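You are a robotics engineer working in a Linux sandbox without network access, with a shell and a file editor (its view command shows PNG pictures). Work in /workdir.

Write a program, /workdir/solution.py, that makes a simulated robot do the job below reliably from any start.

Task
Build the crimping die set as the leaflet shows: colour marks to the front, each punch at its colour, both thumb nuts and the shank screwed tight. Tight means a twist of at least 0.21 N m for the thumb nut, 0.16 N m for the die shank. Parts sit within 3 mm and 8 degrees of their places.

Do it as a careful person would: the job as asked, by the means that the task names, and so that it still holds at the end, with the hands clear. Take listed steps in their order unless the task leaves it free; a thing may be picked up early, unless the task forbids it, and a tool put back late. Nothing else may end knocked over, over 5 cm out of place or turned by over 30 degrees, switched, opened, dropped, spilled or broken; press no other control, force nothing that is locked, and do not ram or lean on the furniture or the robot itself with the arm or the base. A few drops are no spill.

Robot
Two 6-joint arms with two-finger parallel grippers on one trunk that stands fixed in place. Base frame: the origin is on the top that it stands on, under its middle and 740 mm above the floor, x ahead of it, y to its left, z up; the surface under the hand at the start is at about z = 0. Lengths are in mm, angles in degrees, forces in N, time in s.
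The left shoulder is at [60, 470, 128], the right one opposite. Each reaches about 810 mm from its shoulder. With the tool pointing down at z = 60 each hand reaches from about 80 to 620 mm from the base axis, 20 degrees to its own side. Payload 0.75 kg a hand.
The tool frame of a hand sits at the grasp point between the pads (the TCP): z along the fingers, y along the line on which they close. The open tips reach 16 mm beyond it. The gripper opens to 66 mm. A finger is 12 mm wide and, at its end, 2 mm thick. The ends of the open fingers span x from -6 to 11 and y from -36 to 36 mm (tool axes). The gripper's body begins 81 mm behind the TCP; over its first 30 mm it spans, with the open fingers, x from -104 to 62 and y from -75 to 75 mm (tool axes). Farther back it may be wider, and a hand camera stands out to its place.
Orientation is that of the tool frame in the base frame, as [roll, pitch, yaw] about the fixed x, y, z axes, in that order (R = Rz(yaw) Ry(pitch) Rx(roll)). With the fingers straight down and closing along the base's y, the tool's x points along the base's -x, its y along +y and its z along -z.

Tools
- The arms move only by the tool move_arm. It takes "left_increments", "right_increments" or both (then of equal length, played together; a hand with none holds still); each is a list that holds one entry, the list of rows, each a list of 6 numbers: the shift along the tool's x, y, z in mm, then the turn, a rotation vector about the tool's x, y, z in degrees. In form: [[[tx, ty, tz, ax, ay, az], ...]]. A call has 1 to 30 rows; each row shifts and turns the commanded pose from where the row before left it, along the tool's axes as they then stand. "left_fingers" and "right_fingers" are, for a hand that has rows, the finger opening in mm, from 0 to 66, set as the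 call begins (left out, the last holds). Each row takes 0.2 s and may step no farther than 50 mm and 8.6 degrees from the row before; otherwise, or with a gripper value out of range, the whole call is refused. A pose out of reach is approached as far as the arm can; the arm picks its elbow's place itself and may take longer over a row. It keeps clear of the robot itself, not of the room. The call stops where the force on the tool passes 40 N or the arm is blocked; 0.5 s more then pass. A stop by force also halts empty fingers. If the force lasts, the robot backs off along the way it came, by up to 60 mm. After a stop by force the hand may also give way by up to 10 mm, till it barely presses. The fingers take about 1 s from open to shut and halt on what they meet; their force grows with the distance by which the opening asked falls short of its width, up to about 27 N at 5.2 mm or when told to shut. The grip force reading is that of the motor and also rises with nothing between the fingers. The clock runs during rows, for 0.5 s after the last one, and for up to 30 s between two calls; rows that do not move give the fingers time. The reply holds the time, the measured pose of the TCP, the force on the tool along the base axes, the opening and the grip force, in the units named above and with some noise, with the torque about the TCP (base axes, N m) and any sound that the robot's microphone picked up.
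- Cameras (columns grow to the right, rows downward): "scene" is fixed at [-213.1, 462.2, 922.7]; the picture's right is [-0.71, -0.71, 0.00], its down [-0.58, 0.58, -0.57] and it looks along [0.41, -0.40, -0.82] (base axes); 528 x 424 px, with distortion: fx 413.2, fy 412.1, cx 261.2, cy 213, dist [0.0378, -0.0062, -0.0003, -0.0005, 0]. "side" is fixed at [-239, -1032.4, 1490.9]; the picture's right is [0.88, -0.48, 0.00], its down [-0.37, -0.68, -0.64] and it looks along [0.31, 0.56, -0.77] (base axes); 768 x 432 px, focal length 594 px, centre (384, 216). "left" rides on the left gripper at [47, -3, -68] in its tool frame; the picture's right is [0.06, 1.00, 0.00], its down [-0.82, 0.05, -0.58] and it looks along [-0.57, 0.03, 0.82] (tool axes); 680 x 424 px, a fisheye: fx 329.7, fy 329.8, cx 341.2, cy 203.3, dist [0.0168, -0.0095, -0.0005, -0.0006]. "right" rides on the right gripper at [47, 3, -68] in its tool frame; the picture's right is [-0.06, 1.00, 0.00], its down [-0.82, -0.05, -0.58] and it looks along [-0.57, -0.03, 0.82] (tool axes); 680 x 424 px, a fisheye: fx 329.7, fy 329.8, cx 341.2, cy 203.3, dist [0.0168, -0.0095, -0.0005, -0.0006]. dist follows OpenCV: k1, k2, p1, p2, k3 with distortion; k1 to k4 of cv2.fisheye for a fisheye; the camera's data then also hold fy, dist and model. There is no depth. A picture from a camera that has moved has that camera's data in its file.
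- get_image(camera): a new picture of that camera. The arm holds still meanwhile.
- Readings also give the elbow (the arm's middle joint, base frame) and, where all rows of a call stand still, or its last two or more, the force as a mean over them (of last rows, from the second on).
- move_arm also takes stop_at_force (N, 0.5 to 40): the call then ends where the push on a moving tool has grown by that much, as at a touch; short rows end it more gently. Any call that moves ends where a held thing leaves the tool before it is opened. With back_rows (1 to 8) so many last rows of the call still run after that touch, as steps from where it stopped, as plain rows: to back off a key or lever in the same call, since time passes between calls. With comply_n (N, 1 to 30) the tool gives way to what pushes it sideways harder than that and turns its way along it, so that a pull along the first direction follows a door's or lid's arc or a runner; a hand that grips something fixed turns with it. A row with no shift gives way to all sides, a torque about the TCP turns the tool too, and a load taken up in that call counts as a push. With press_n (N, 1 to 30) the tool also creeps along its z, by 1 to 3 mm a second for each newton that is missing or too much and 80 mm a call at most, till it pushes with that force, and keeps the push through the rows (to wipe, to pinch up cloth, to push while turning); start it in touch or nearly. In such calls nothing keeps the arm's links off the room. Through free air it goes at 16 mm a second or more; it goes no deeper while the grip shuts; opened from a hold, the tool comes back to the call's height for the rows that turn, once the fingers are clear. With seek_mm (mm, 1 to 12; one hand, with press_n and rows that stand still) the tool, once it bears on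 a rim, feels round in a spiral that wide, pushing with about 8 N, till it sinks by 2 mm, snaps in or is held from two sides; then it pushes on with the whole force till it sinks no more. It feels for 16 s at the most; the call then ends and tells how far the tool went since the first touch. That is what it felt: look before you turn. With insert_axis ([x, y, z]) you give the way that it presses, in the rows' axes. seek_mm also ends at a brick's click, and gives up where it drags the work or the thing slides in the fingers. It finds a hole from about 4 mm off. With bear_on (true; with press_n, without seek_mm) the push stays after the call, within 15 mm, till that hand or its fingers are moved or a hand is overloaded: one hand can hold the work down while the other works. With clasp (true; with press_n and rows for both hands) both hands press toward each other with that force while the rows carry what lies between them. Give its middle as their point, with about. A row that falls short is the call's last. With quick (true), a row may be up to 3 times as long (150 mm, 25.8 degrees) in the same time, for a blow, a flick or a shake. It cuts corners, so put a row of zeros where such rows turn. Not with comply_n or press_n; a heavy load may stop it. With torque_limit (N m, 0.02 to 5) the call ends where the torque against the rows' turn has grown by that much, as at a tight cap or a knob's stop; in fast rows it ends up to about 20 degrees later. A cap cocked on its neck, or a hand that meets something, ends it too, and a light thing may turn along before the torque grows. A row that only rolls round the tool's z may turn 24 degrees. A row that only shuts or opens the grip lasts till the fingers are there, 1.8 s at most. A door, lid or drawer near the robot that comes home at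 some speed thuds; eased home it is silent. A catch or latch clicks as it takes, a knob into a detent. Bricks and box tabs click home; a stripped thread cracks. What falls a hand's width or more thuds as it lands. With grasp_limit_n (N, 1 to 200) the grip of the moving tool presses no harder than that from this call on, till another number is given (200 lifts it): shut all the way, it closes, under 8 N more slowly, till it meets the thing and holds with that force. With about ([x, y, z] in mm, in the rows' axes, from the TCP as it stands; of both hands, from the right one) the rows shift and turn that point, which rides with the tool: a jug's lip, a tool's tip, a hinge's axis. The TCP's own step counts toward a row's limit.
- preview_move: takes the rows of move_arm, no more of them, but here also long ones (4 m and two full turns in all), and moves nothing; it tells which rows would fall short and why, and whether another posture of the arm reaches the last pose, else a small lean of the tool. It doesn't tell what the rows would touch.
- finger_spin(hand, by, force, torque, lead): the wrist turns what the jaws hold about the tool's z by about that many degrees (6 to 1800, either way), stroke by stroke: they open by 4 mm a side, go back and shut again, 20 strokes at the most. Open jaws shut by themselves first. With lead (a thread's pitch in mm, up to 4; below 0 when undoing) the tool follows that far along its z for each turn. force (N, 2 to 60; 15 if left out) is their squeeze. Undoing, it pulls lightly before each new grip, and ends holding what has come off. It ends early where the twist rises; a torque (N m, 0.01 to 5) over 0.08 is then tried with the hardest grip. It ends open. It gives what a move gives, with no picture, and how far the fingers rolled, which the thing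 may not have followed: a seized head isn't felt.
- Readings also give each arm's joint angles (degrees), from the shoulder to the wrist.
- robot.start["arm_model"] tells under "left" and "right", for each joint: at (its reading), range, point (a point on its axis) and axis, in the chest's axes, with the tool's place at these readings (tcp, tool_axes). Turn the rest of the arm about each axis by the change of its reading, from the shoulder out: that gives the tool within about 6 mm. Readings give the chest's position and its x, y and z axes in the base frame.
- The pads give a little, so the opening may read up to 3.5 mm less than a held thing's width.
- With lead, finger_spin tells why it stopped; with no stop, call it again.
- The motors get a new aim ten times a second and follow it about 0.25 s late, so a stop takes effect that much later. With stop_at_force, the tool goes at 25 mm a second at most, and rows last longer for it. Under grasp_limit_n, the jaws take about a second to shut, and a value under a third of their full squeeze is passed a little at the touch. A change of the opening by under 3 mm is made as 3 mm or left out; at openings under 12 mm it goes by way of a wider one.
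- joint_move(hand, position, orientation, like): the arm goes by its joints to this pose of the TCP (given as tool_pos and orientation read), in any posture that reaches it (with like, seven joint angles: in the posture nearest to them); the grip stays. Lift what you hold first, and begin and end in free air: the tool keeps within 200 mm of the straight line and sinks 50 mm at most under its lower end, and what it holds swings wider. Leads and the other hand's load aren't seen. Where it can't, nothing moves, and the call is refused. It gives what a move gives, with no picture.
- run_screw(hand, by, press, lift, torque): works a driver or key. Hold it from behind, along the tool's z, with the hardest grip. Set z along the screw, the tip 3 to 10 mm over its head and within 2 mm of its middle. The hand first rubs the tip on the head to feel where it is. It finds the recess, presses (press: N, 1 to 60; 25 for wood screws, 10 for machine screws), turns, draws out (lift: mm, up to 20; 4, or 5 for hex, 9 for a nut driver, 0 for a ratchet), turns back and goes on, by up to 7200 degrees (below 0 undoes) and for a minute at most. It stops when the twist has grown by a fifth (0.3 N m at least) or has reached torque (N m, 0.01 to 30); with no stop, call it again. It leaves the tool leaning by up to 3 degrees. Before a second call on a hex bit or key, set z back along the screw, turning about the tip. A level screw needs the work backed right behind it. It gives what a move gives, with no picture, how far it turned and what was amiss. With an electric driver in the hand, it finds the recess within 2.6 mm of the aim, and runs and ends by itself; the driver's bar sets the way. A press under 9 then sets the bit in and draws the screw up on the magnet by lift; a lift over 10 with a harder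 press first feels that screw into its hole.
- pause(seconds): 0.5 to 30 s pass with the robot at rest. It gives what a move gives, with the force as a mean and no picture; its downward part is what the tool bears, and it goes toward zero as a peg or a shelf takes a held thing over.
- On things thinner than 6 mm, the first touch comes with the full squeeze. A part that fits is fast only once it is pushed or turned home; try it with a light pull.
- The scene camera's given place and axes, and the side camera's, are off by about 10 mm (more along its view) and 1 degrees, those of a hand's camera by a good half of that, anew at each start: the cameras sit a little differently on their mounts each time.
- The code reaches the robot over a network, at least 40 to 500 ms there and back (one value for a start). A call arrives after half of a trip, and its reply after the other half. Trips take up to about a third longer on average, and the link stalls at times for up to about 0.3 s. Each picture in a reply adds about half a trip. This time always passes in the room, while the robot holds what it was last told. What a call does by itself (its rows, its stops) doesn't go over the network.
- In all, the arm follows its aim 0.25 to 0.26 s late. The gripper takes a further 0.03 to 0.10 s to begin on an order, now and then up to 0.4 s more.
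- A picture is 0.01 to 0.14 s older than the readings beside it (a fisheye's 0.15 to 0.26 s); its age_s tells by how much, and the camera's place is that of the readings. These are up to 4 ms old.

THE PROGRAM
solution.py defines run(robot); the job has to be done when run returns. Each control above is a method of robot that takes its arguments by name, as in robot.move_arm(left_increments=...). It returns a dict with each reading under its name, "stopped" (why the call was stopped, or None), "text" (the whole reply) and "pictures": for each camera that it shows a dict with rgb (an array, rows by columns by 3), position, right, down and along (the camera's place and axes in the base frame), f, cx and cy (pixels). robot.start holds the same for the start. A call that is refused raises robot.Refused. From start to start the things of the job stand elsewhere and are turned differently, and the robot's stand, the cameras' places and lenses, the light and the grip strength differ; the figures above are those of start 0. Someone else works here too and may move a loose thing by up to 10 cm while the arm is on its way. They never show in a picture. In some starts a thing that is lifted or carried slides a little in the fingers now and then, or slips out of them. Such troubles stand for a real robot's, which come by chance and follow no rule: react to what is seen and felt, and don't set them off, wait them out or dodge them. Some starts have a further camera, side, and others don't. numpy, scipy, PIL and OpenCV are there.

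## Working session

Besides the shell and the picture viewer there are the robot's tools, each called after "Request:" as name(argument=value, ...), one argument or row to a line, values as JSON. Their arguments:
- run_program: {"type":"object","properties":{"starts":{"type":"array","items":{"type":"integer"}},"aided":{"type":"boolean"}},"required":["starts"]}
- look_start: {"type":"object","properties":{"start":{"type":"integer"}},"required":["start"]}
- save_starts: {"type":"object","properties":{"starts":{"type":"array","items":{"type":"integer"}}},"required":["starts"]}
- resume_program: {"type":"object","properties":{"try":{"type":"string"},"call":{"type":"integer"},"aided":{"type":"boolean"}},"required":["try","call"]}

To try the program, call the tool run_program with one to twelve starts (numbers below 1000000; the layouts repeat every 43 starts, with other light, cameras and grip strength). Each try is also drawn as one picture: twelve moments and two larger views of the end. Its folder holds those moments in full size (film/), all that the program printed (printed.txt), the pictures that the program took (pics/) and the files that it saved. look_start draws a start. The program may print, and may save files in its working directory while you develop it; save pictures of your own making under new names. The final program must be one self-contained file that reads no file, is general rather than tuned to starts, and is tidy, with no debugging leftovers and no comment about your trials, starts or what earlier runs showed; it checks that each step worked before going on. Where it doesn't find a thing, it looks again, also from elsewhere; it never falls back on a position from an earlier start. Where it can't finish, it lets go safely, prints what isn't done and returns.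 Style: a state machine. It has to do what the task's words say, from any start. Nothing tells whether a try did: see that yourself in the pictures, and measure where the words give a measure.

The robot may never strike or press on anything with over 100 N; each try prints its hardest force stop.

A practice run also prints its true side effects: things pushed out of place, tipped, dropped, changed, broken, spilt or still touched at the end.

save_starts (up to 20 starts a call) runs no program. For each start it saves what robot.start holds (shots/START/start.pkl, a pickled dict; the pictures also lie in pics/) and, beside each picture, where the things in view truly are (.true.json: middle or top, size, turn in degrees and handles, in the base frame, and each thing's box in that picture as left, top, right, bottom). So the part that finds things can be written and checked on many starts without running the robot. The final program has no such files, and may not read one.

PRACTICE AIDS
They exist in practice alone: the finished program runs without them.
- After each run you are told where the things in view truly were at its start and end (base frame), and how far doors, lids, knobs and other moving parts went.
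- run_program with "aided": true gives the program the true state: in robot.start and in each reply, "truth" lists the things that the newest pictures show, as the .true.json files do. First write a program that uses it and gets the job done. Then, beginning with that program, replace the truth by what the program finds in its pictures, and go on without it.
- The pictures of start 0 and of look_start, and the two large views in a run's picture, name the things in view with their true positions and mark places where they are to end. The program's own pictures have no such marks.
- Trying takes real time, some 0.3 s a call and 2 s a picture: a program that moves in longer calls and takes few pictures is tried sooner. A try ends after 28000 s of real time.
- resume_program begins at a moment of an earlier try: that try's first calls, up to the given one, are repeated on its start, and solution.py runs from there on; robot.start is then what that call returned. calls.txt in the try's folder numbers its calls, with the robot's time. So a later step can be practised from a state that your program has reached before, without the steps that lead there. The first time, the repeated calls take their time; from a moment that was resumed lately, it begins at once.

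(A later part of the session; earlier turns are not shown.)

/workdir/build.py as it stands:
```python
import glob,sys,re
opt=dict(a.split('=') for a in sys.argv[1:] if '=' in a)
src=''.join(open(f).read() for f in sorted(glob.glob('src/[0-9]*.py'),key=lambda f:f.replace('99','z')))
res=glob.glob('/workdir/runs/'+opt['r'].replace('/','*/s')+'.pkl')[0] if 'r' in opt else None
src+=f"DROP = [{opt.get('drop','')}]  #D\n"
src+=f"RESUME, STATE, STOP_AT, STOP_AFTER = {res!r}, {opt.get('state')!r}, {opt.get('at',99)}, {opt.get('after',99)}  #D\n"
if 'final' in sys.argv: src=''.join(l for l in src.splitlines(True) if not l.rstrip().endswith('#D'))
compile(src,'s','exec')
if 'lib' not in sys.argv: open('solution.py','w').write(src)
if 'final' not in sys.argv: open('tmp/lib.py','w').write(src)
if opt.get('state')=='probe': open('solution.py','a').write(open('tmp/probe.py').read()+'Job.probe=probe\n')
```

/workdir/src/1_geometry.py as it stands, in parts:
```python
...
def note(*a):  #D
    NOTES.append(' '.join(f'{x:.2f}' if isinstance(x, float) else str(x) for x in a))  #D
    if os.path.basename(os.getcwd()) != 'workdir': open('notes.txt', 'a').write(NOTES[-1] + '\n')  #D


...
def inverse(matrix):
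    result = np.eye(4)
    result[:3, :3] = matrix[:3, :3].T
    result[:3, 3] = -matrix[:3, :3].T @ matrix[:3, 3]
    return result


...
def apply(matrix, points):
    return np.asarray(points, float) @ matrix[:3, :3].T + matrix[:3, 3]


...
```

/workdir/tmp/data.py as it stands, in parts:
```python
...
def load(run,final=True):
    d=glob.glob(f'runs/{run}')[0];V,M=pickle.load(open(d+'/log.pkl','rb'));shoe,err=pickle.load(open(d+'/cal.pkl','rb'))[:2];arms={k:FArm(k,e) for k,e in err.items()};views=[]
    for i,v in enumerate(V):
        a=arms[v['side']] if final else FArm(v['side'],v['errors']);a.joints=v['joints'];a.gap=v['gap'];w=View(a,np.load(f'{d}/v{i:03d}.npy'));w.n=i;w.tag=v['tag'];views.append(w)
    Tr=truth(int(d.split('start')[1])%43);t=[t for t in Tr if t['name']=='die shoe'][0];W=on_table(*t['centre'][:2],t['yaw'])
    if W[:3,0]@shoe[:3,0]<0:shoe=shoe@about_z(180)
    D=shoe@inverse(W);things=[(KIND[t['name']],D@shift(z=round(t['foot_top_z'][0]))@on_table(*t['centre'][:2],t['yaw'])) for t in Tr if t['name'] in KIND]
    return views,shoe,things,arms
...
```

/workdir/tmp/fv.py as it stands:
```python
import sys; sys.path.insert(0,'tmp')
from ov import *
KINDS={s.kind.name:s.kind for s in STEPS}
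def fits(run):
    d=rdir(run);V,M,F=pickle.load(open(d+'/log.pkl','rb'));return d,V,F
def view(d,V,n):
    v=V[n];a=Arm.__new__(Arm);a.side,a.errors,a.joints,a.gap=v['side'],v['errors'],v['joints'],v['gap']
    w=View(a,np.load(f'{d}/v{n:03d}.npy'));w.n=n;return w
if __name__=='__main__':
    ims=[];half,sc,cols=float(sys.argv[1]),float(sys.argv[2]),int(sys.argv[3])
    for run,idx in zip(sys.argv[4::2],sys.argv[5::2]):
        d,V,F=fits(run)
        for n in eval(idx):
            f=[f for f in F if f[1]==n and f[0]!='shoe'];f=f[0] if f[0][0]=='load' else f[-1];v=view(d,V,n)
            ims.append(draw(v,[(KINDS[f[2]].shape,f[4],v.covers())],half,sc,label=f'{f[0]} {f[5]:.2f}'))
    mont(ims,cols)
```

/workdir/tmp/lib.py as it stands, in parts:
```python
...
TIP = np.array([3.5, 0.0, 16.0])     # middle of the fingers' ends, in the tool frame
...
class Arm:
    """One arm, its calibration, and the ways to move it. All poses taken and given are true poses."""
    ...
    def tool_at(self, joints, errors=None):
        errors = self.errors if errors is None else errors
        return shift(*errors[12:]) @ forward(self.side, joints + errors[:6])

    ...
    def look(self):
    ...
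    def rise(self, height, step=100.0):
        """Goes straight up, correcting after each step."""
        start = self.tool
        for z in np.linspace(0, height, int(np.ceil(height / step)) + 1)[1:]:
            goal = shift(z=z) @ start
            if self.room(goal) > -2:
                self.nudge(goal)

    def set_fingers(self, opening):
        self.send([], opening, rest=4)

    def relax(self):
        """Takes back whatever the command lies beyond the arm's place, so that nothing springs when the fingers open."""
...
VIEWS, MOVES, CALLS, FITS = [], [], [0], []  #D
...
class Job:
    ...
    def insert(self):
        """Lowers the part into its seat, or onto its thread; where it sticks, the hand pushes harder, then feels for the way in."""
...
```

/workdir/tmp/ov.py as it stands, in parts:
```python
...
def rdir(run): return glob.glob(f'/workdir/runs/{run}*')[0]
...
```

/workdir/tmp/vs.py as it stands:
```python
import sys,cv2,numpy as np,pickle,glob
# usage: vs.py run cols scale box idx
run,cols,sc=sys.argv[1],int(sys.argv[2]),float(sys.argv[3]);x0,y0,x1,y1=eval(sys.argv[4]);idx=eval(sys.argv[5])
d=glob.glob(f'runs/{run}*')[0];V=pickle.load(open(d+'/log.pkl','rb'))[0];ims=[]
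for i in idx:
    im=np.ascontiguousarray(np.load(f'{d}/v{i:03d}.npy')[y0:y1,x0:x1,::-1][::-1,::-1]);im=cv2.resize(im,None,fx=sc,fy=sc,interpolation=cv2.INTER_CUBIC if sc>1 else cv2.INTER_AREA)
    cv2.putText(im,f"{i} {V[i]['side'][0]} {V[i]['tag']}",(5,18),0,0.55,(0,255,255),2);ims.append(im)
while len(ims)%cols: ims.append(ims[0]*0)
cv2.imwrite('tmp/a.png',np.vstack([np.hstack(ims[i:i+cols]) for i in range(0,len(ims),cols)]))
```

Request:
run_program(
  starts=[1,3,4,6,7,8],
  aided=true,
)

```text
start 1: the program ran to its end; ended at 1902 s after 1349 calls; force stops 0; side effects: none; picture: runs/040_start1/film.png
truly, at the start (base frame, mm): die shoe middle [216.0, -115.0, 63.0], turned 38.0 degrees; anvil middle [434.0, 270.0, 12.0], turned -108.0 degrees; strip guide middle [330.0, 309.0, 10.0], turned -138.0 degrees; stop post middle [236.0, 174.0, 20.0], turned -61.0 degrees; die spring middle [187.0, 335.0, 25.0], turned 158.0 degrees; guide bush middle [144.0, 90.0, 14.0], turned 93.0 degrees; strip guide middle [93.0, 187.0, 10.0], turned 67.0 degrees; stop post middle [307.0, 176.0, 20.0], turned 87.0 degrees; die spring middle [197.0, 420.0, 25.0], turned -20.0 degrees; guide bush middle [368.0, 458.0, 14.0], turned 23.0 degrees; punch plate middle [351.0, 97.0, 6.0], turned -12.0 degrees; wire punch middle [206.0, -361.0, 26.0], turned -95.0 degrees; sleeve punch middle [213.0, -277.0, 26.0], turned -95.0 degrees; trim punch middle [210.0, -319.0, 26.0], turned -95.0 degrees; top plate middle [439.0, -186.0, 11.0], turned -97.0 degrees; thumb nut middle [335.0, -261.0, 8.0], turned 33.0 degrees
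truly, at the end (base frame, mm): die shoe middle [216.0, -114.0, 63.0], turned 38.0 degrees; anvil middle [217.0, -114.0, 34.0], turned 38.0 degrees; strip guide middle [240.0, -144.0, 32.0], turned -142.0 degrees; stop post middle [255.0, -85.0, 42.0], turned -98.0 degrees; die spring middle [276.0, -68.0, 47.0], turned -29.0 degrees; guide bush middle [157.0, -160.0, 86.0], turned 128.0 degrees; strip guide middle [193.0, -84.0, 32.0], turned 38.0 degrees; stop post middle [179.0, -144.0, 42.0], turned -19.0 degrees; die spring middle [157.0, -160.0, 47.0], turned -8.0 degrees; guide bush middle [277.0, -67.0, 86.0], turned -44.0 degrees; punch plate middle [217.0, -113.0, 83.0], turned 37.0 degrees; wire punch middle [198.0, -127.0, 77.0], turned -88.0 degrees; sleeve punch middle [216.0, -112.0, 77.0], turned -101.0 degrees; trim punch middle [235.0, -98.0, 77.0], turned -102.0 degrees; top plate middle [217.0, -114.0, 110.0], turned -142.0 degrees; thumb nut middle [276.0, -67.0, 117.0], turned 66.0 degrees
The die set is built.

start 3: the program ran to its end; ended at 1617 s after 1188 calls; force stops 0; side effects: none; picture: runs/040_start3/film.png
truly, at the start (base frame, mm): die shoe middle [249.0, -51.0, 63.0], turned -117.0 degrees; anvil middle [413.0, -69.0, 12.0], turned -64.0 degrees; strip guide middle [190.0, 140.0, 10.0], turned 26.0 degrees; stop post middle [248.0, 396.0, 20.0], turned -11.0 degrees; die spring middle [300.0, 113.0, 25.0], turned 137.0 degrees; guide bush middle [547.0, 199.0, 14.0], turned -105.0 degrees; strip guide middle [137.0, 216.0, 10.0], turned -31.0 degrees; stop post middle [336.0, 408.0, 20.0], turned 179.0 degrees; die spring middle [349.0, 302.0, 25.0], turned -70.0 degrees; guide bush middle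 [269.0, 243.0, 14.0], turned 36.0 degrees; punch plate middle [408.0, 143.0, 6.0], turned -75.0 degrees; wire punch middle [180.0, -308.0, 26.0], turned -83.0 degrees; sleeve punch middle [169.0, -225.0, 26.0], turned -83.0 degrees; trim punch middle [175.0, -266.0, 26.0], turned -83.0 degrees; top plate middle [444.0, -252.0, 11.0], turned 78.0 degrees; thumb nut middle [328.0, -257.0, 8.0], turned -62.0 degrees
truly, at the end (base frame, mm): die shoe middle [249.0, -50.0, 63.0], turned -117.0 degrees; anvil middle [250.0, -50.0, 34.0], turned -117.0 degrees; strip guide middle [283.0, -68.0, 32.0], turned 63.0 degrees; stop post middle [271.0, -8.0, 42.0], turned 64.0 degrees; die spring middle [215.0, -118.0, 47.0], turned 169.0 degrees; guide bush middle [215.0, -118.0, 86.0], turned -162.0 degrees; strip guide middle [216.0, -33.0, 32.0], turned -117.0 degrees; stop post middle [227.0, -93.0, 42.0], turned 62.0 degrees; die spring middle [284.0, 17.0, 47.0], turned -163.0 degrees; guide bush middle [284.0, 17.0, 86.0], turned 33.0 degrees; punch plate middle [251.0, -50.0, 83.0], turned -117.0 degrees; wire punch middle [261.0, -28.0, 77.0], turned -65.0 degrees; sleeve punch middle [251.0, -51.0, 77.0], turned -65.0 degrees; trim punch middle [240.0, -72.0, 77.0], turned -79.0 degrees; top plate middle [250.0, -50.0, 110.0], turned 63.0 degrees; thumb nut middle [283.0, 18.0, 117.0], turned -18.0 degrees
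The die set is built.

start 4: the program ran to its end; ended at 1835 s after 1327 calls; force stops 0; side effects: none; picture: runs/040_start4/film.png
truly, at the start (base frame, mm): die shoe middle [199.0, -54.0, 63.0], turned -165.0 degrees; anvil middle [149.0, 90.0, 12.0], turned 85.0 degrees; strip guide middle [455.0, 380.0, 10.0], turned 9.0 degrees; stop post middle [342.0, 78.0, 20.0], turned -135.0 degrees; die spring middle [199.0, 67.0, 25.0], turned 120.0 degrees; guide bush middle [206.0, 389.0, 14.0], turned 18.0 degrees; strip guide middle [363.0, 392.0, 10.0], turned -71.0 degrees; stop post middle [330.0, 178.0, 20.0], turned 70.0 degrees; die spring middle [348.0, 242.0, 25.0], turned 56.0 degrees; guide bush middle [394.0, 113.0, 14.0], turned -159.0 degrees; punch plate middle [419.0, -44.0, 6.0], turned -84.0 degrees; wire punch middle [88.0, -303.0, 26.0], turned -122.0 degrees; sleeve punch middle [132.0, -232.0, 26.0], turned -122.0 degrees; trim punch middle [110.0, -268.0, 26.0], turned -122.0 degrees; top plate middle [402.0, -275.0, 11.0], turned -66.0 degrees; thumb nut middle [247.0, -277.0, 8.0], turned -105.0 degrees
truly, at the end (base frame, mm): die shoe middle [199.0, -54.0, 63.0], turned -165.0 degrees; anvil middle [199.0, -53.0, 34.0], turned -165.0 degrees; strip guide middle [190.0, -17.0, 32.0], turned -165.0 degrees; stop post middle [245.0, -42.0, 42.0], turned -61.0 degrees; die spring middle [273.0, -33.0, 47.0], turned 59.0 degrees; guide bush middle [125.0, -73.0, 86.0], turned 74.0 degrees; strip guide middle [209.0, -91.0, 32.0], turned -165.0 degrees; stop post middle [152.0, -66.0, 42.0], turned -48.0 degrees; die spring middle [125.0, -74.0, 47.0], turned -45.0 degrees; guide bush middle [273.0,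 -34.0, 86.0], turned 81.0 degrees; punch plate middle [199.0, -53.0, 83.0], turned -166.0 degrees; wire punch middle [222.0, -47.0, 77.0], turned -90.0 degrees; sleeve punch middle [199.0, -53.0, 77.0], turned 178.0 degrees; trim punch middle [175.0, -59.0, 77.0], turned 176.0 degrees; top plate middle [198.0, -54.0, 110.0], turned -166.0 degrees; thumb nut middle [125.0, -73.0, 117.0], turned -90.0 degrees
approach: the anvil is no longer seen under the fingers
approach: the anvil is not where it was
insert: the anvil sticks 10 mm beside its seat and 7 mm over it
The die set is built.

start 6: the program ran to its end; ended at 2410 s after 1331 calls; force stops 0; side effects: none; picture: runs/040_start6/film.png
truly, at the start (base frame, mm): die shoe middle [273.0, -161.0, 63.0], turned -102.0 degrees; anvil middle [94.0, -78.0, 12.0], turned -95.0 degrees; strip guide middle [393.0, 156.0, 10.0], turned -136.0 degrees; stop post middle [85.0, 28.0, 20.0], turned 33.0 degrees; die spring middle [293.0, 65.0, 25.0], turned 93.0 degrees; guide bush middle [506.0, 282.0, 14.0], turned 91.0 degrees; strip guide middle [333.0, -3.0, 10.0], turned 21.0 degrees; stop post middle [226.0, 30.0, 20.0], turned -35.0 degrees; die spring middle [265.0, 252.0, 25.0], turned -69.0 degrees; guide bush middle [406.0, 240.0, 14.0], turned 95.0 degrees; punch plate middle [515.0, 69.0, 6.0], turned -92.0 degrees; wire punch middle [284.0, -413.0, 26.0], turned -66.0 degrees; sleeve punch middle [249.0, -336.0, 26.0], turned -66.0 degrees; trim punch middle [267.0, -375.0, 26.0], turned -66.0 degrees; top plate middle [475.0, -173.0, 11.0], turned 76.0 degrees; thumb nut middle [394.0, -268.0, 8.0], turned -64.0 degrees
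truly, at the end (base frame, mm): die shoe middle [273.0, -161.0, 63.0], turned -102.0 degrees; anvil middle [273.0, -161.0, 34.0], turned -102.0 degrees; strip guide middle [310.0, -168.0, 32.0], turned -103.0 degrees; stop post middle [263.0, -207.0, 42.0], turned 141.0 degrees; die spring middle [257.0, -235.0, 47.0], turned 79.0 degrees; guide bush middle [288.0, -86.0, 86.0], turned 44.0 degrees; strip guide middle [235.0, -152.0, 32.0], turned 78.0 degrees; stop post middle [283.0, -114.0, 42.0], turned -30.0 degrees; die spring middle [289.0, -86.0, 47.0], turned -118.0 degrees; guide bush middle [256.0, -235.0, 86.0], turned 3.0 degrees; punch plate middle [272.0, -160.0, 83.0], turned -102.0 degrees; wire punch middle [276.0, -137.0, 77.0], turned -1.0 degrees; sleeve punch middle [271.0, -160.0, 77.0], turned -3.0 degrees; trim punch middle [266.0, -184.0, 77.0], turned -1.0 degrees; top plate middle [354.0, -217.0, 11.0], turned 67.0 degrees; thumb nut middle [257.0, -235.0, 117.0], turned -58.0 degrees
tighten: the shoe is not where it was
run_down: the fingers did not close on the shank
return_to_thread: the shank is not on its thread
choose: no way to move the shank
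choose: no way to move the shank
choose: no way to move the shank
choose: no way to move the shank
choose: no way to move the shank
choose: no way to move the shank
Not done: shank

start 7: the program ran to its end; ended at 1890 s after 1390 calls; force stops 0; side effects: none; picture: runs/040_start7/film.png
truly, at the start (base frame, mm): die shoe middle [251.0, -97.0, 63.0], turned -93.0 degrees; anvil middle [90.0, -137.0, 12.0], turned -114.0 degrees; strip guide middle [389.0, 375.0, 10.0], turned -17.0 degrees; stop post middle [158.0, 302.0, 20.0], turned 32.0 degrees; die spring middle [131.0, 92.0, 25.0], turned -160.0 degrees; guide bush middle [126.0, -44.0, 14.0], turned 24.0 degrees; strip guide middle [364.0, 206.0, 10.0], turned -153.0 degrees; stop post middle [365.0, 275.0, 20.0], turned 95.0 degrees; die spring middle [237.0, 205.0, 25.0], turned -10.0 degrees; guide bush middle [167.0, 177.0, 14.0], turned 52.0 degrees; punch plate middle [436.0, 22.0, 6.0], turned 98.0 degrees; wire punch middle [155.0, -357.0, 26.0], turned -115.0 degrees; sleeve punch middle [190.0, -281.0, 26.0], turned -115.0 degrees; trim punch middle [173.0, -319.0, 26.0], turned -115.0 degrees; top plate middle [381.0, -255.0, 11.0], turned -95.0 degrees; thumb nut middle [312.0, -258.0, 8.0], turned -108.0 degrees
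truly, at the end (base frame, mm): die shoe middle [251.0, -97.0, 63.0], turned -93.0 degrees; anvil middle [252.0, -97.0, 34.0], turned 87.0 degrees; strip guide middle [214.0, -95.0, 32.0], turned -93.0 degrees; stop post middle [249.0, -145.0, 42.0], turned -138.0 degrees; die spring middle [255.0, -20.0, 47.0], turned 177.0 degrees; guide bush middle [255.0, -21.0, 86.0], turned 28.0 degrees; strip guide middle [290.0, -99.0, 32.0], turned 88.0 degrees; stop post middle [254.0, -49.0, 42.0], turned -139.0 degrees; die spring middle [248.0, -173.0, 47.0], turned -48.0 degrees; guide bush middle [248.0, -173.0, 86.0], turned 38.0 degrees; punch plate middle [253.0, -96.0, 83.0], turned -93.0 degrees; wire punch middle [254.0, -72.0, 77.0], turned -103.0 degrees; sleeve punch middle [253.0, -96.0, 77.0], turned -57.0 degrees; trim punch middle [252.0, -120.0, 77.0], turned -86.0 degrees; top plate middle [252.0, -97.0, 110.0], turned -93.0 degrees; thumb nut middle [255.0, -21.0, 117.0], turned -134.0 degrees
approach: the anvil is not where it was
insert: the punch plate sticks 7 mm beside its seat and 25 mm over it
approach: the right arm was stopped
approach: the right arm was stopped
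The die set is built.

start 8: the program ran to its end; ended at 1510 s after 997 calls; force stops 0; side effects: die nut is still touched; picture: runs/040_start8/film.png
truly, at the start (base frame, mm): die shoe middle [226.0, -19.0, 63.0], turned 110.0 degrees; anvil middle [285.0, 245.0, 12.0], turned -138.0 degrees; strip guide middle [353.0, 416.0, 10.0], turned 0.0 degrees; stop post middle [461.0, 404.0, 20.0], turned 124.0 degrees; die spring middle [281.0, 349.0, 25.0], turned 159.0 degrees; guide bush middle [270.0, 154.0, 14.0], turned -63.0 degrees; strip guide middle [97.0, 154.0, 10.0], turned -53.0 degrees; stop post middle [137.0, 296.0, 20.0], turned -7.0 degrees; die spring middle [393.0, 337.0, 25.0], turned 110.0 degrees; guide bush middle [271.0, 427.0, 14.0], turned 1.0 degrees; punch plate middle [446.0, 129.0, 6.0], turned -119.0 degrees; wire punch middle [282.0, -286.0, 26.0], turned -61.0 degrees; sleeve punch middle [241.0, -213.0, 26.0], turned -61.0 degrees; trim punch middle [262.0, -249.0, 26.0], turned -61.0 degrees; top plate middle [424.0, -89.0, 11.0], turned 64.0 degrees; thumb nut middle [375.0, -236.0, 8.0], turned -100.0 degrees
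truly, at the end (base frame, mm): die shoe middle [223.0, -22.0, 63.0], turned 109.0 degrees; anvil middle [223.0, -22.0, 34.0], turned 109.0 degrees; strip guide middle [260.0, -10.0, 32.0], turned -71.0 degrees; stop post middle [239.0, -67.0, 42.0], turned 63.0 degrees; die spring middle [199.0, 50.0, 47.0], turned 117.0 degrees; guide bush middle [199.0, 51.0, 86.0], turned -72.0 degrees; strip guide middle [188.0, -34.0, 32.0], turned -71.0 degrees; stop post middle [208.0, 24.0, 42.0], turned -58.0 degrees; die spring middle [247.0, -94.0, 47.0], turned 68.0 degrees; guide bush middle [248.0, -94.0, 86.0], turned -149.0 degrees; punch plate middle [224.0, -21.0, 83.0], turned 108.0 degrees; wire punch middle [232.0, -44.0, 77.0], turned -27.0 degrees; sleeve punch middle [224.0, -21.0, 77.0], turned -9.0 degrees; trim punch middle [217.0, 1.0, 77.0], turned 4.0 degrees; top plate middle [223.0, -22.0, 110.0], turned 109.0 degrees; thumb nut middle [247.0, -94.0, 117.0], turned -73.0 degrees
verify: the thumb nut is not seen in its seat
return_to_thread: the left arm was stopped
align: the right arm was stopped on its way
align: the right arm was stopped on its way
align: the right arm was stopped on its way
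set_down: the right arm was stopped on its way
set_down: the right arm was stopped on its way
set_down: the right arm was stopped on its way
set_down: the right arm was stopped on its way
set_down: the right arm was stopped on its way
finish: the right arm was stopped
Not done: thumb nut, shank
```

```bash
cd /workdir; grep -h memory runs/040*/notes.txt | tr '\n' ' '; echo; awk '/^plan top plate/{f=1} f' runs/040_start6/notes.txt | grep -v '^found\|regrip\|stroke\|close \|== [a-z_]* t' | cut -c1-150 | awk 'NR<=42'
```

```text
memory 388 memory 376 memory 358 memory 385 memory 362 memory 373 
plan top plate upright [ 476.6 -170. ] right 0.08 None [ 274.4 -158.8   99. ] [ 55.7   8.  101.8  -1.9  71.8 -25.7]
  part 142 top plate upright 0.96 0.95 95 [ 0.1  0.1  1.1  0.1  0.2 -0.1]
  part 143 top plate upright 0.96 0.95 96 [ 0.1  0.2 -0.1 -0.   0.1 -0. ]
   lower g0.6/19.9:2 g0.9/14.2:1 g0.3/8.5:2 g0.1/2.2:2 g0.6/0.1:2
  gap [2.8 5.9 4.1 1.  0.4 2.9] 45.40 46.00 33.10 [-0.3  1.1  1.1  0.   0.1 -0. ]
  load 144 1.60 0.90 1.60 0.90 93 [ 0.  -0.   0.2 -0.1  0.   0.1]
  load 145 1.60 0.90 1.60 0.90 93 [-0.1  0.   0.1  0.  -0.  -0. ]
  shoe 145 0.69 235 [ 0.2  0.1  0.5  0.1  0.  -0.2]
  load 146 1.49 0.84 1.49 0.84 93 [-0.1 -0.1  0.1 -0.  -0.1 -0.1]
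  shoe 146 0.58 253 [ 0.6 -0.7  0.1 -0.4 -0.3 -0.2]
  load 147 1.55 0.87 1.55 0.87 95 [ 0.2  0.1 -0.2  0.   0.1  0.1]
   lower g1.2/6.0:0 g1.2/0.7:-0
  load 148 1.59 0.89 1.59 0.89 93 [-0.1 -0.   0.1 -0.1 -0.1 -0. ]
   lower g1.2/9.5:-0 g0.3/7.3:-0 g0.8/5.7:-1 g0.7/3.2:2 g0.7/3.0:10
  load 149 1.53 0.86 1.53 0.86 88 [ 0.   0.  -0.   0.1  0.3  0. ]
  left 0.68 0.02
  shoe 150 0.57 162 [-1.   0.1 -0.2  0.1  0.   0.2]
  seated 150 top plate 0.38 89 [ 1.3  1.4 -4.7 -1.8  3. ]
  shoe 151 0.80 192 [-0.5  0.4 -0.4  0.5 -0.1  0.1]
  seated 151 top plate 0.56 114 [-0.4 -0.7 -5.2 -0.1  3.9]
plan thumb nut upright [ 395.3 -266.4] right 0.00 None [ 258.9 -232.4  109. ] [ 50.1  -5.5 115.8  -1.9  71.3  -1.2]
  part 152 thumb nut upright 0.88 0.75 48 [ 0.6  0.5  0.3 -0.   0.   0. ]
  part 153 thumb nut upright 0.88 0.88 48 [-0.3 -0.1  0.5 -0.1  0.3 -0. ]
   lower g1.3/8.2:2 g0.2/2.4:2 g0.6/-0.3:2
  gap [2.8 5.9 5.4 0.7 0.8 3.5] 29.40 31.65 33.10 [ 0.5 -0.6  1.7  0.3  0.4  0.6]
  load 154 1.56 0.86 1.56 0.86 43 [-0.3 -0.1  0.4 -0.1 -0.3  0.1]
  load 155 1.56 0.88 1.56 0.88 42 [-0.1 -0.   0.1 -0.2 -0.   0. ]
  shoe 155 0.70 316 [0.7 0.3 1.6 0.9 0.6 0. ]
  load 156 1.44 0.83 1.44 0.83 42 [ 0.2  0.  -0.2 -0.1  0.1 -0. ]
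  shoe 156 0.65 279 [-0.3 -0.3  0.3 -0.2  0.4  0.1]
   lower g0.3/20.5:2 g0.7/18.8:8 g0.6/18.8:11
  load 157 1.44 0.83 1.44 0.83 42 [-0.  -0.   0.   0.1  0.1  0. ]
  left 0.67 15.81
  seek ['t: 1517.6', 'left_tool_pos: [332.7, 468.4, 232.6]']
   lower n3.0/10.1:6
  load 158 1.49 0.88 1.49 0.88 42 [ 0.   0.1 -0.4 -0.6  2.5 -0. ]
  left 2.61 7.35
  shoe 159 0.60 242 [ 0.4  0.  -1.3 -0.  -0.8 -0. ]
  seated 159 thumb nut 0.75 48 [ 0.6  0.9  8.6 -0.3  0.2]
  shoe 160 0.60 238 [-0.2  0.   0.6  0.3 -0.1  0.1]
  seated 160 thumb nut 0.52 48 [ 0.5  1.1  7.3 -0.2  0.4]
  shoe 161 0.61 242 [ 0.  -0.1 -0.2 -0.1  0.  -0.1]
```

View /workdir/runs/040_start6/film.png

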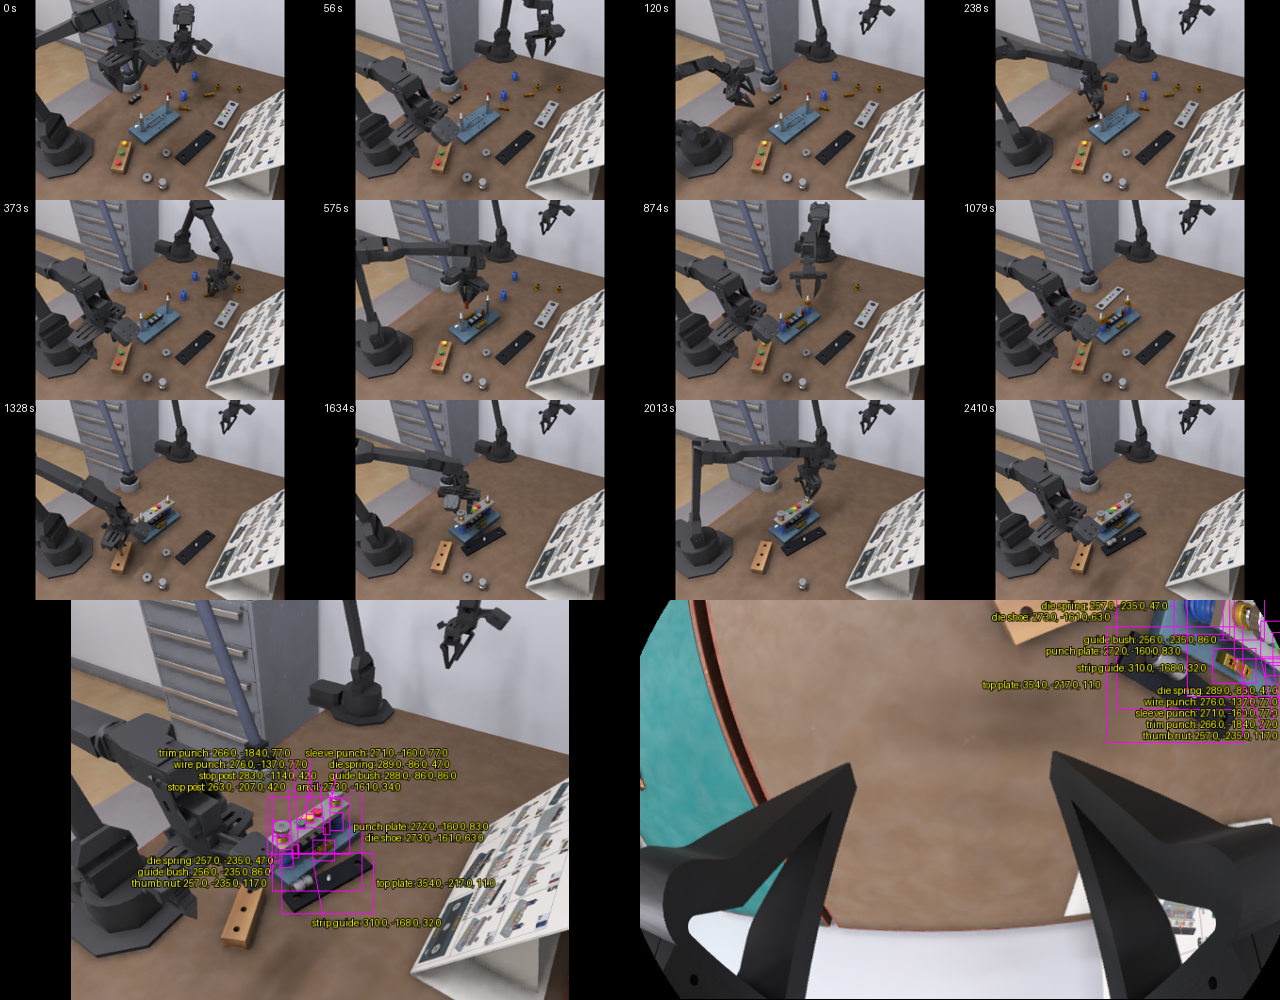

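```bash
cd /workdir && awk '/^plan top plate/{f=1} f' runs/040_start6/notes.txt | grep '^==' | head -9 | tr '\n' ' '; echo; cat > tmp/mv.py <<'E'
# python tmp/mv.py RUN t0 t1 : tool path in the shoe frame, force in the shoe frame
import sys; sys.path.insert(0,'tmp')
from fv import *
d=rdir(sys.argv[1]);V,M,F=pickle.load(open(d+'/log.pkl','rb'));t0,t1=map(float,sys.argv[2:4])
np.set_printoptions(precision=0,suppress=True)
n=max(i for i,v in enumerate(V) if v['t']<=t1);S=[f for f in F if f[0]=='shoe' and f[1]<=n][-1][4]
for m in M:
    if t0<m[1]<t1:
        a=Arm.__new__(Arm);a.side=m[0];a.errors=[v for v in V if v['side']==m[0]][-1]['errors']
        T=inverse(S)@a.tool_at(m[4]);A=inverse(S)@a.tool_at(m[3])
        print(round(m[1]),m[0][0],'at',apply(T,TIP),'aim',apply(A,TIP),'F',S[:3,:3].T@m[5],m[6],m[7],m[8],int(m[9]))
E
T=$(awk '/^plan top plate/{f=1} f' runs/040_start6/notes.txt | grep -m1 '^== release' | sed 's/.*t=\([0-9]*\).*/\1/'); python tmp/mv.py 040_start6 $((T-4)) $((T+16)); python tmp/vs.py 040_start6 3 0.6 0,0,680,424 "[149,150,151]"
```

```text
== approach t=1372 calls=852 == grasp t=1390 calls=864 == lift t=1398 calls=870 == align t=1402 calls=873 == insert t=1442 calls=899 == release t=1448 calls=905 == verify t=1457 calls=910 == next_step t=1460 calls=913 == choose t=1460 calls=913 
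1444 r at [  1.   1. 105.] aim [  2.   3. 112.] F [-1. -1. -0.] 45.4 32.9 1 1
1446 r at [  0.   1. 103.] aim [  2.   3. 109.] F [-2. -0. -1.] 45.4 32.7 1 1
1447 r at [  0.   1. 101.] aim [  1.  -1. 106.] F [-2.  2.  2.] 45.4 33.1 1 1
1448 r at [  0.   1. 101.] aim [  1.  -1. 103.] F [-2.  2. 10.] 45.4 33.3 1 1
1450 r at [  0.   1. 101.] aim [ -5.   4. 116.] F [ 4. -2. -4.] 45.4 33.0 1 1
1452 r at [ -0.   4. 102.] aim [ -5.   4. 116.] F [ 1. -1. -2.] 65.6 0.0 4 1
1454 r at [ -5.   5. 113.] aim [ -8.   5. 132.] F [ 0.  1. -3.] 65.4 0.1 2 1
1455 r at [ -0.   5. 119.] aim [ -3.   8. 137.] F [ 0. -1. -3.] 65.4 0.0 2 1
1457 r at [ -0.   6. 148.] aim [ -2.   8. 166.] F [-0.  0. -3.] 65.4 0.0 4 1
1460 r at [ 24.  -2. 177.] aim [ 28.  -3. 187.] F [-4.  1.  1.] 65.4 0.0 6 1
1464 r at [ 82. 140.  57.] aim [ 83. 139.  61.] F [-0.  1.  1.] 65.4 0.0 9 1
```

View /workdir/tmp/a.png

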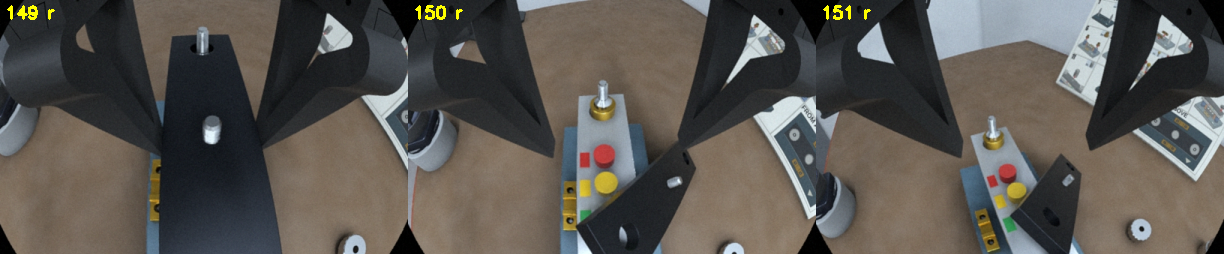

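```bash
cd /workdir && python tmp/vs.py 040_start6 2 0.95 0,0,680,424 "[148,149,150,151]"; python - <<'E'
import pickle
V=pickle.load(open('runs/040_start6/log.pkl','rb'))[0]
for n in range(147,155):
    t=V[n]['truth'];t=t if isinstance(t,list) else []
    print(n,round(V[n]['t']),[(x.get('middle'),x.get('turn',x.get('turned'))) for x in t if 'top' in str(x.get('name',x.get('thing','')))])
print(list(V[150]['truth'][0]))
E
```

```text
147 1414 [(None, None), (None, None), (None, None)]
148 1421 [(None, None), (None, None), (None, None)]
149 1448 [(None, None), (None, None), (None, None)]
150 1457 [(None, None), (None, None), (None, None)]
151 1460 [(None, None), (None, None), (None, None)]
152 1464 [(None, None), (None, None), (None, None)]
153 1468 [(None, None), (None, None), (None, None)]
154 1480 [(None, None), (None, None), (None, None)]
['name', 'centre', 'size', 'yaw', 'tilt', 'foot_top_z']
```

View /workdir/tmp/a.png

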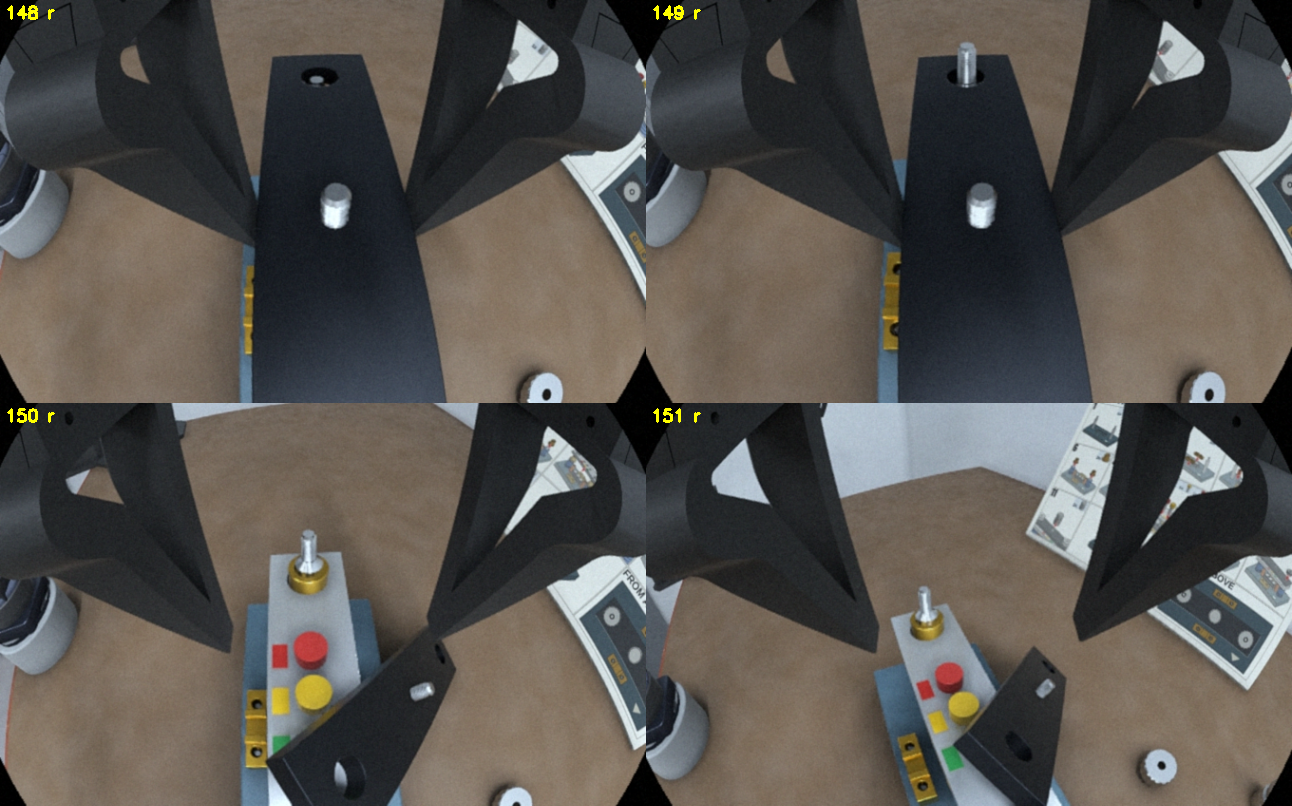

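```bash
cd /workdir && python - <<'E'
import pickle
V=pickle.load(open('runs/040_start6/log.pkl','rb'))[0]
for n in range(148,154):
    print(n,round(V[n]['t'],1),[(x['centre'],x['yaw'],x['tilt']) for x in V[n]['truth'] if 'top plate' in x['name']])
E
sed -n '905,914p' runs/040_start6/calls.txt | tr '\n' ';'; ls runs/040_start6/film | tr '\n' ' '
```

```text
148 1420.9 [([273.0, -162.0, 129.0], 77.0, 0)]
149 1448.2 [([273.0, -161.0, 110.0], 78.0, 0)]
150 1456.8 [([327.0, -168.0, 73.0], 33.0, 44)]
151 1460.1 [([327.0, -168.0, 73.0], 33.0, 44)]
152 1463.9 [([327.0, -168.0, 73.0], 33.0, 44)]
153 1467.8 [([327.0, -168.0, 73.0], 33.0, 44)]
905 1448.7 s get_image;906 1450.2 s move_arm;907 1452.2 s move_arm;908 1453.6 s move_arm;909 1455.0 s move_arm;910 1456.8 s move_arm;911 1457.3 s get_image;912 1460.1 s move_arm;913 1460.5 s get_image;914 1463.9 s move_arm;00_0s.png 01_56s.png 02_120s.png 03_238s.png 04_373s.png 05_575s.png 06_874s.png 07_1079s.png 08_1328s.png 09_1634s.png 10_2013s.png 11_2410s.png 
```

```bash
cd /workdir && awk '/^plan thumb nut/{f=1} f' runs/040_start8/notes.txt | grep -v '^found\|  part\|close \|  shoe' | cut -c1-200 | awk 'NR<=3 || (NR>44 && NR<=100)'; cat > tmp/probe.py <<'E'
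def probe(self):
    arm = self.arm
    def see(tag):
        arm.look(); note(tag, arm.t, arm.force, arm.gap, [(x['centre'], x['yaw'], x['tilt']) for x in VIEWS[-1]['truth'] if 'top plate' in x['name']])
    arm.weight = 0.0
    arm.relax(); see("relaxed")
    arm.set_fingers(66); see("open")
    arm.rise(8); see("8")
    arm.rise(8); see("16")
    arm.rise(29); see("45")
    arm.set_fingers(66); see("later")
E
python build.py r=040_start6/905 state=probe
```

```text
plan thumb nut upright [ 379.  -233.8] right 0.00 None [255.1 -89.8 109. ] [62.2 15.5 88.5 -0.7 78.4 -5.3]
== approach t=1031 calls=749
== grasp t=1043 calls=757
== tighten t=1305 calls=873
  seated 150 thumb nut 0.75 48 [ 0.8  0.2  1.2 -0.2  0.2]
  regrip 0.94 -0.57 30.40 [-0.4  0.   3.4]
  tighten 0.09 [0.  2.7 3.5] 30.40 30.40 [ 0.9 -0.3  2.5]
== verify t=1327 calls=888
  seated 151 thumb nut 0.77 48 [ 0.2  1.3  4.2 -0.6  0.2]
  seated 152 thumb nut 0.71 48 [ 0.   1.   1.9 -0.5 -0.4]
  seated 153 thumb nut 0.67 48 [ 0.7 -0.2  2.7 -1.3 -1.5]
TROUBLE the thumb nut is not seen in its seat
== recover t=1333 calls=894
== choose t=1339 calls=897
== search t=1339 calls=897
on shoe thumb nut [156, 157, 158, 159, 160] [('upright', 0.65, array([-75.4,   0.2, 117.4]), array([0., 0., 1.])), ('upright', 0.2, array([-76.3,   0.5, 123.9]), array([-0., -0.,  1.])), ('upright', 0
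== choose t=1370 calls=910
== return_to_thread t=1370 calls=910
  seated 161 thumb nut 0.62 48 [-0.3 -0.4  2.6  0.1 -0. ]
STOPPED left move_arm None ['left hand out of reach, approached as far as the arm can: row 27 (row 27: joint 6 at its end (1 is at the shoulder); short by 11.0 mm and 3.0 degrees)']
TROUBLE the left arm was stopped
== recover t=1390 calls=914
== choose t=1399 calls=915
== return_to_thread t=1399 calls=915
  seated 162 thumb nut 0.68 40 [0.6 0.1 0.3 0.  0.5]
   lower g0.6/14.6:1 g0.9/10.4:2 g0.2/7.3:2 g0.3/3.2:2 g0.4/-0.2:2
== run_down t=1411 calls=926
STOPPED right move_arm stopped in row 12 (right hand): the arm was blocked (hand on the other arm); the commanded pose is now the measured one []
  seated 163 thumb nut 0.66 47 [-1.8  0.4  1.5 -0.2 -0.8]
  regrip 2.17 -0.67 30.00 [-0.7 -0.1 -0.5]
STOPPED right move_arm stopped in row 2 (right hand): the torque grew by the amount asked; the commanded pose is now the measured one []
  stroke False -115.89 -0.17 30.00 [1.  1.2 2.3]
== tighten t=1429 calls=937
  seated 164 thumb nut 0.73 48 [ 0.3  0.8  1.2 -0.6 -0.2]
  regrip 0.93 -0.57 29.60 [-1.8  2.1 -3.4]
  tighten 0.09 [0.  1.3 1.7 1.9 3.  4. ] 29.60 29.20 [-2.7 -0.2 -6.3]
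STOPPED right move_arm None ["right hand out of reach, approached as far as the arm can: row 1 (row 1: the arm can't take that pose from this posture; short by 0.0 mm and 4.0 degrees)"]
== verify t=1454 calls=955
  seated 165 thumb nut 0.85 26 [ 0.2 -0.3  1.4  0.5  0.2]
== next_step t=1454 calls=956
== choose t=1454 calls=956
plan thumb nut upright [ 352.2 -310.9] right 0.30 None [200.6  51.2 109. ] [74.3 40.9 46.7 -0.7 94.8 -6.4]
== approach t=1454 calls=956
== grasp t=1466 calls=965
   lower g0.5/8.5:2 g0.7/2.9:2 g1.0/-0.2:3
  gap [3.4 6.4 3.4 0.9 0.8 3.7] 30.40 31.65 33.00 [ 0.9 -0.3  0.7 -0.1  0.1  0.5]
== lift t=1471 calls=969
  load 168 1.43 0.74 1.43 0.74 46 [-0.   0.1  0.6  0.1  0.2 -0. ]
== align t=1474 calls=972
STOPPED right move_arm None ['right hand out of reach, approached as far as the arm can: row 13 (row 13: the arm would meet the other arm; short by 31.0 mm and 5.0 degrees)']
TROUBLE the right arm was stopped on its way
== recover t=1478 calls=973
== align t=1480 calls=974
STOPPED right move_arm None ['right hand out of reach, approached as far as the arm can: row 1 (row 1: the arm would meet the other arm; short by 12.0 mm and 2.0 degrees)']
TROUBLE the right arm was stopped on its way
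== recover t=1482 calls=976
== align t=1483 calls=977
STOPPED right move_arm None ['right hand out of reach, approached as far as the arm can: row 1 (row 1: the arm would meet the other arm; short by 11.0 mm and 2.0 degrees)']
TROUBLE the right arm was stopped on its way
```

Request:
resume_program(
  try="040_start6",
  call=905,
  aided=true,
)

```text
start 6: the program ran to its end; ended at 1464 s after 12 calls; force stops 0; side effects: none; picture: runs/041_start6/film.png
truly, at the start (base frame, mm): die shoe middle [273.0, -161.0, 63.0], turned -102.0 degrees; anvil middle [94.0, -78.0, 12.0], turned -95.0 degrees; strip guide middle [393.0, 156.0, 10.0], turned -136.0 degrees; stop post middle [85.0, 28.0, 20.0], turned 33.0 degrees; die spring middle [293.0, 65.0, 25.0], turned 93.0 degrees; guide bush middle [506.0, 282.0, 14.0], turned 91.0 degrees; strip guide middle [333.0, -3.0, 10.0], turned 21.0 degrees; stop post middle [226.0, 30.0, 20.0], turned -35.0 degrees; die spring middle [265.0, 252.0, 25.0], turned -69.0 degrees; guide bush middle [406.0, 240.0, 14.0], turned 95.0 degrees; punch plate middle [515.0, 69.0, 6.0], turned -92.0 degrees; wire punch middle [284.0, -413.0, 26.0], turned -66.0 degrees; sleeve punch middle [249.0, -336.0, 26.0], turned -66.0 degrees; trim punch middle [267.0, -375.0, 26.0], turned -66.0 degrees; top plate middle [475.0, -173.0, 11.0], turned 76.0 degrees; thumb nut middle [394.0, -268.0, 8.0], turned -64.0 degrees
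truly, at the end (base frame, mm): die shoe middle [273.0, -160.0, 63.0], turned -102.0 degrees; anvil middle [273.0, -160.0, 34.0], turned -102.0 degrees; strip guide middle [311.0, -168.0, 32.0], turned -102.0 degrees; stop post middle [263.0, -207.0, 42.0], turned 141.0 degrees; die spring middle [258.0, -234.0, 47.0], turned 79.0 degrees; guide bush middle [289.0, -86.0, 86.0], turned 46.0 degrees; strip guide middle [236.0, -152.0, 32.0], turned 78.0 degrees; stop post middle [284.0, -114.0, 42.0], turned -30.0 degrees; die spring middle [290.0, -86.0, 47.0], turned -117.0 degrees; guide bush middle [257.0, -235.0, 86.0], turned 2.0 degrees; punch plate middle [273.0, -161.0, 83.0], turned -103.0 degrees; wire punch middle [278.0, -138.0, 77.0], turned -2.0 degrees; sleeve punch middle [273.0, -161.0, 77.0], turned -19.0 degrees; trim punch middle [267.0, -184.0, 77.0], turned -4.0 degrees; top plate middle [274.0, -161.0, 110.0], turned 78.0 degrees; thumb nut middle [394.0, -268.0, 8.0], turned -64.0 degrees
Not done: top plate, thumb nut, thumb nut, shank
```

```bash
cd /workdir && cat runs/041_start6/notes.txt | cut -c1-200
```

```text
== probe t=1448 calls=905
relaxed 1450.10 [-1.3 -2.5 -3.7] 45.40 [([273.0, -161.0, 111.0], 78.0, 1)]
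open 1453.10 [-1.1 -0.5 -1.2] 65.40 [([274.0, -161.0, 110.0], 78.0, 0)]
8 1455.20 [-0.4  0.4 -3. ] 65.40 [([274.0, -161.0, 110.0], 78.0, 0)]
16 1457.30 [-0.4 -0.6 -3.1] 65.40 [([274.0, -161.0, 110.0], 78.0, 0)]
45 1460.00 [-0.9  0.1 -3. ] 65.40 [([274.0, -161.0, 110.0], 78.0, 0)]
later 1462.50 [-1.1 -0.2 -1.7] 65.40 [([274.0, -161.0, 110.0], 78.0, 0)]
```

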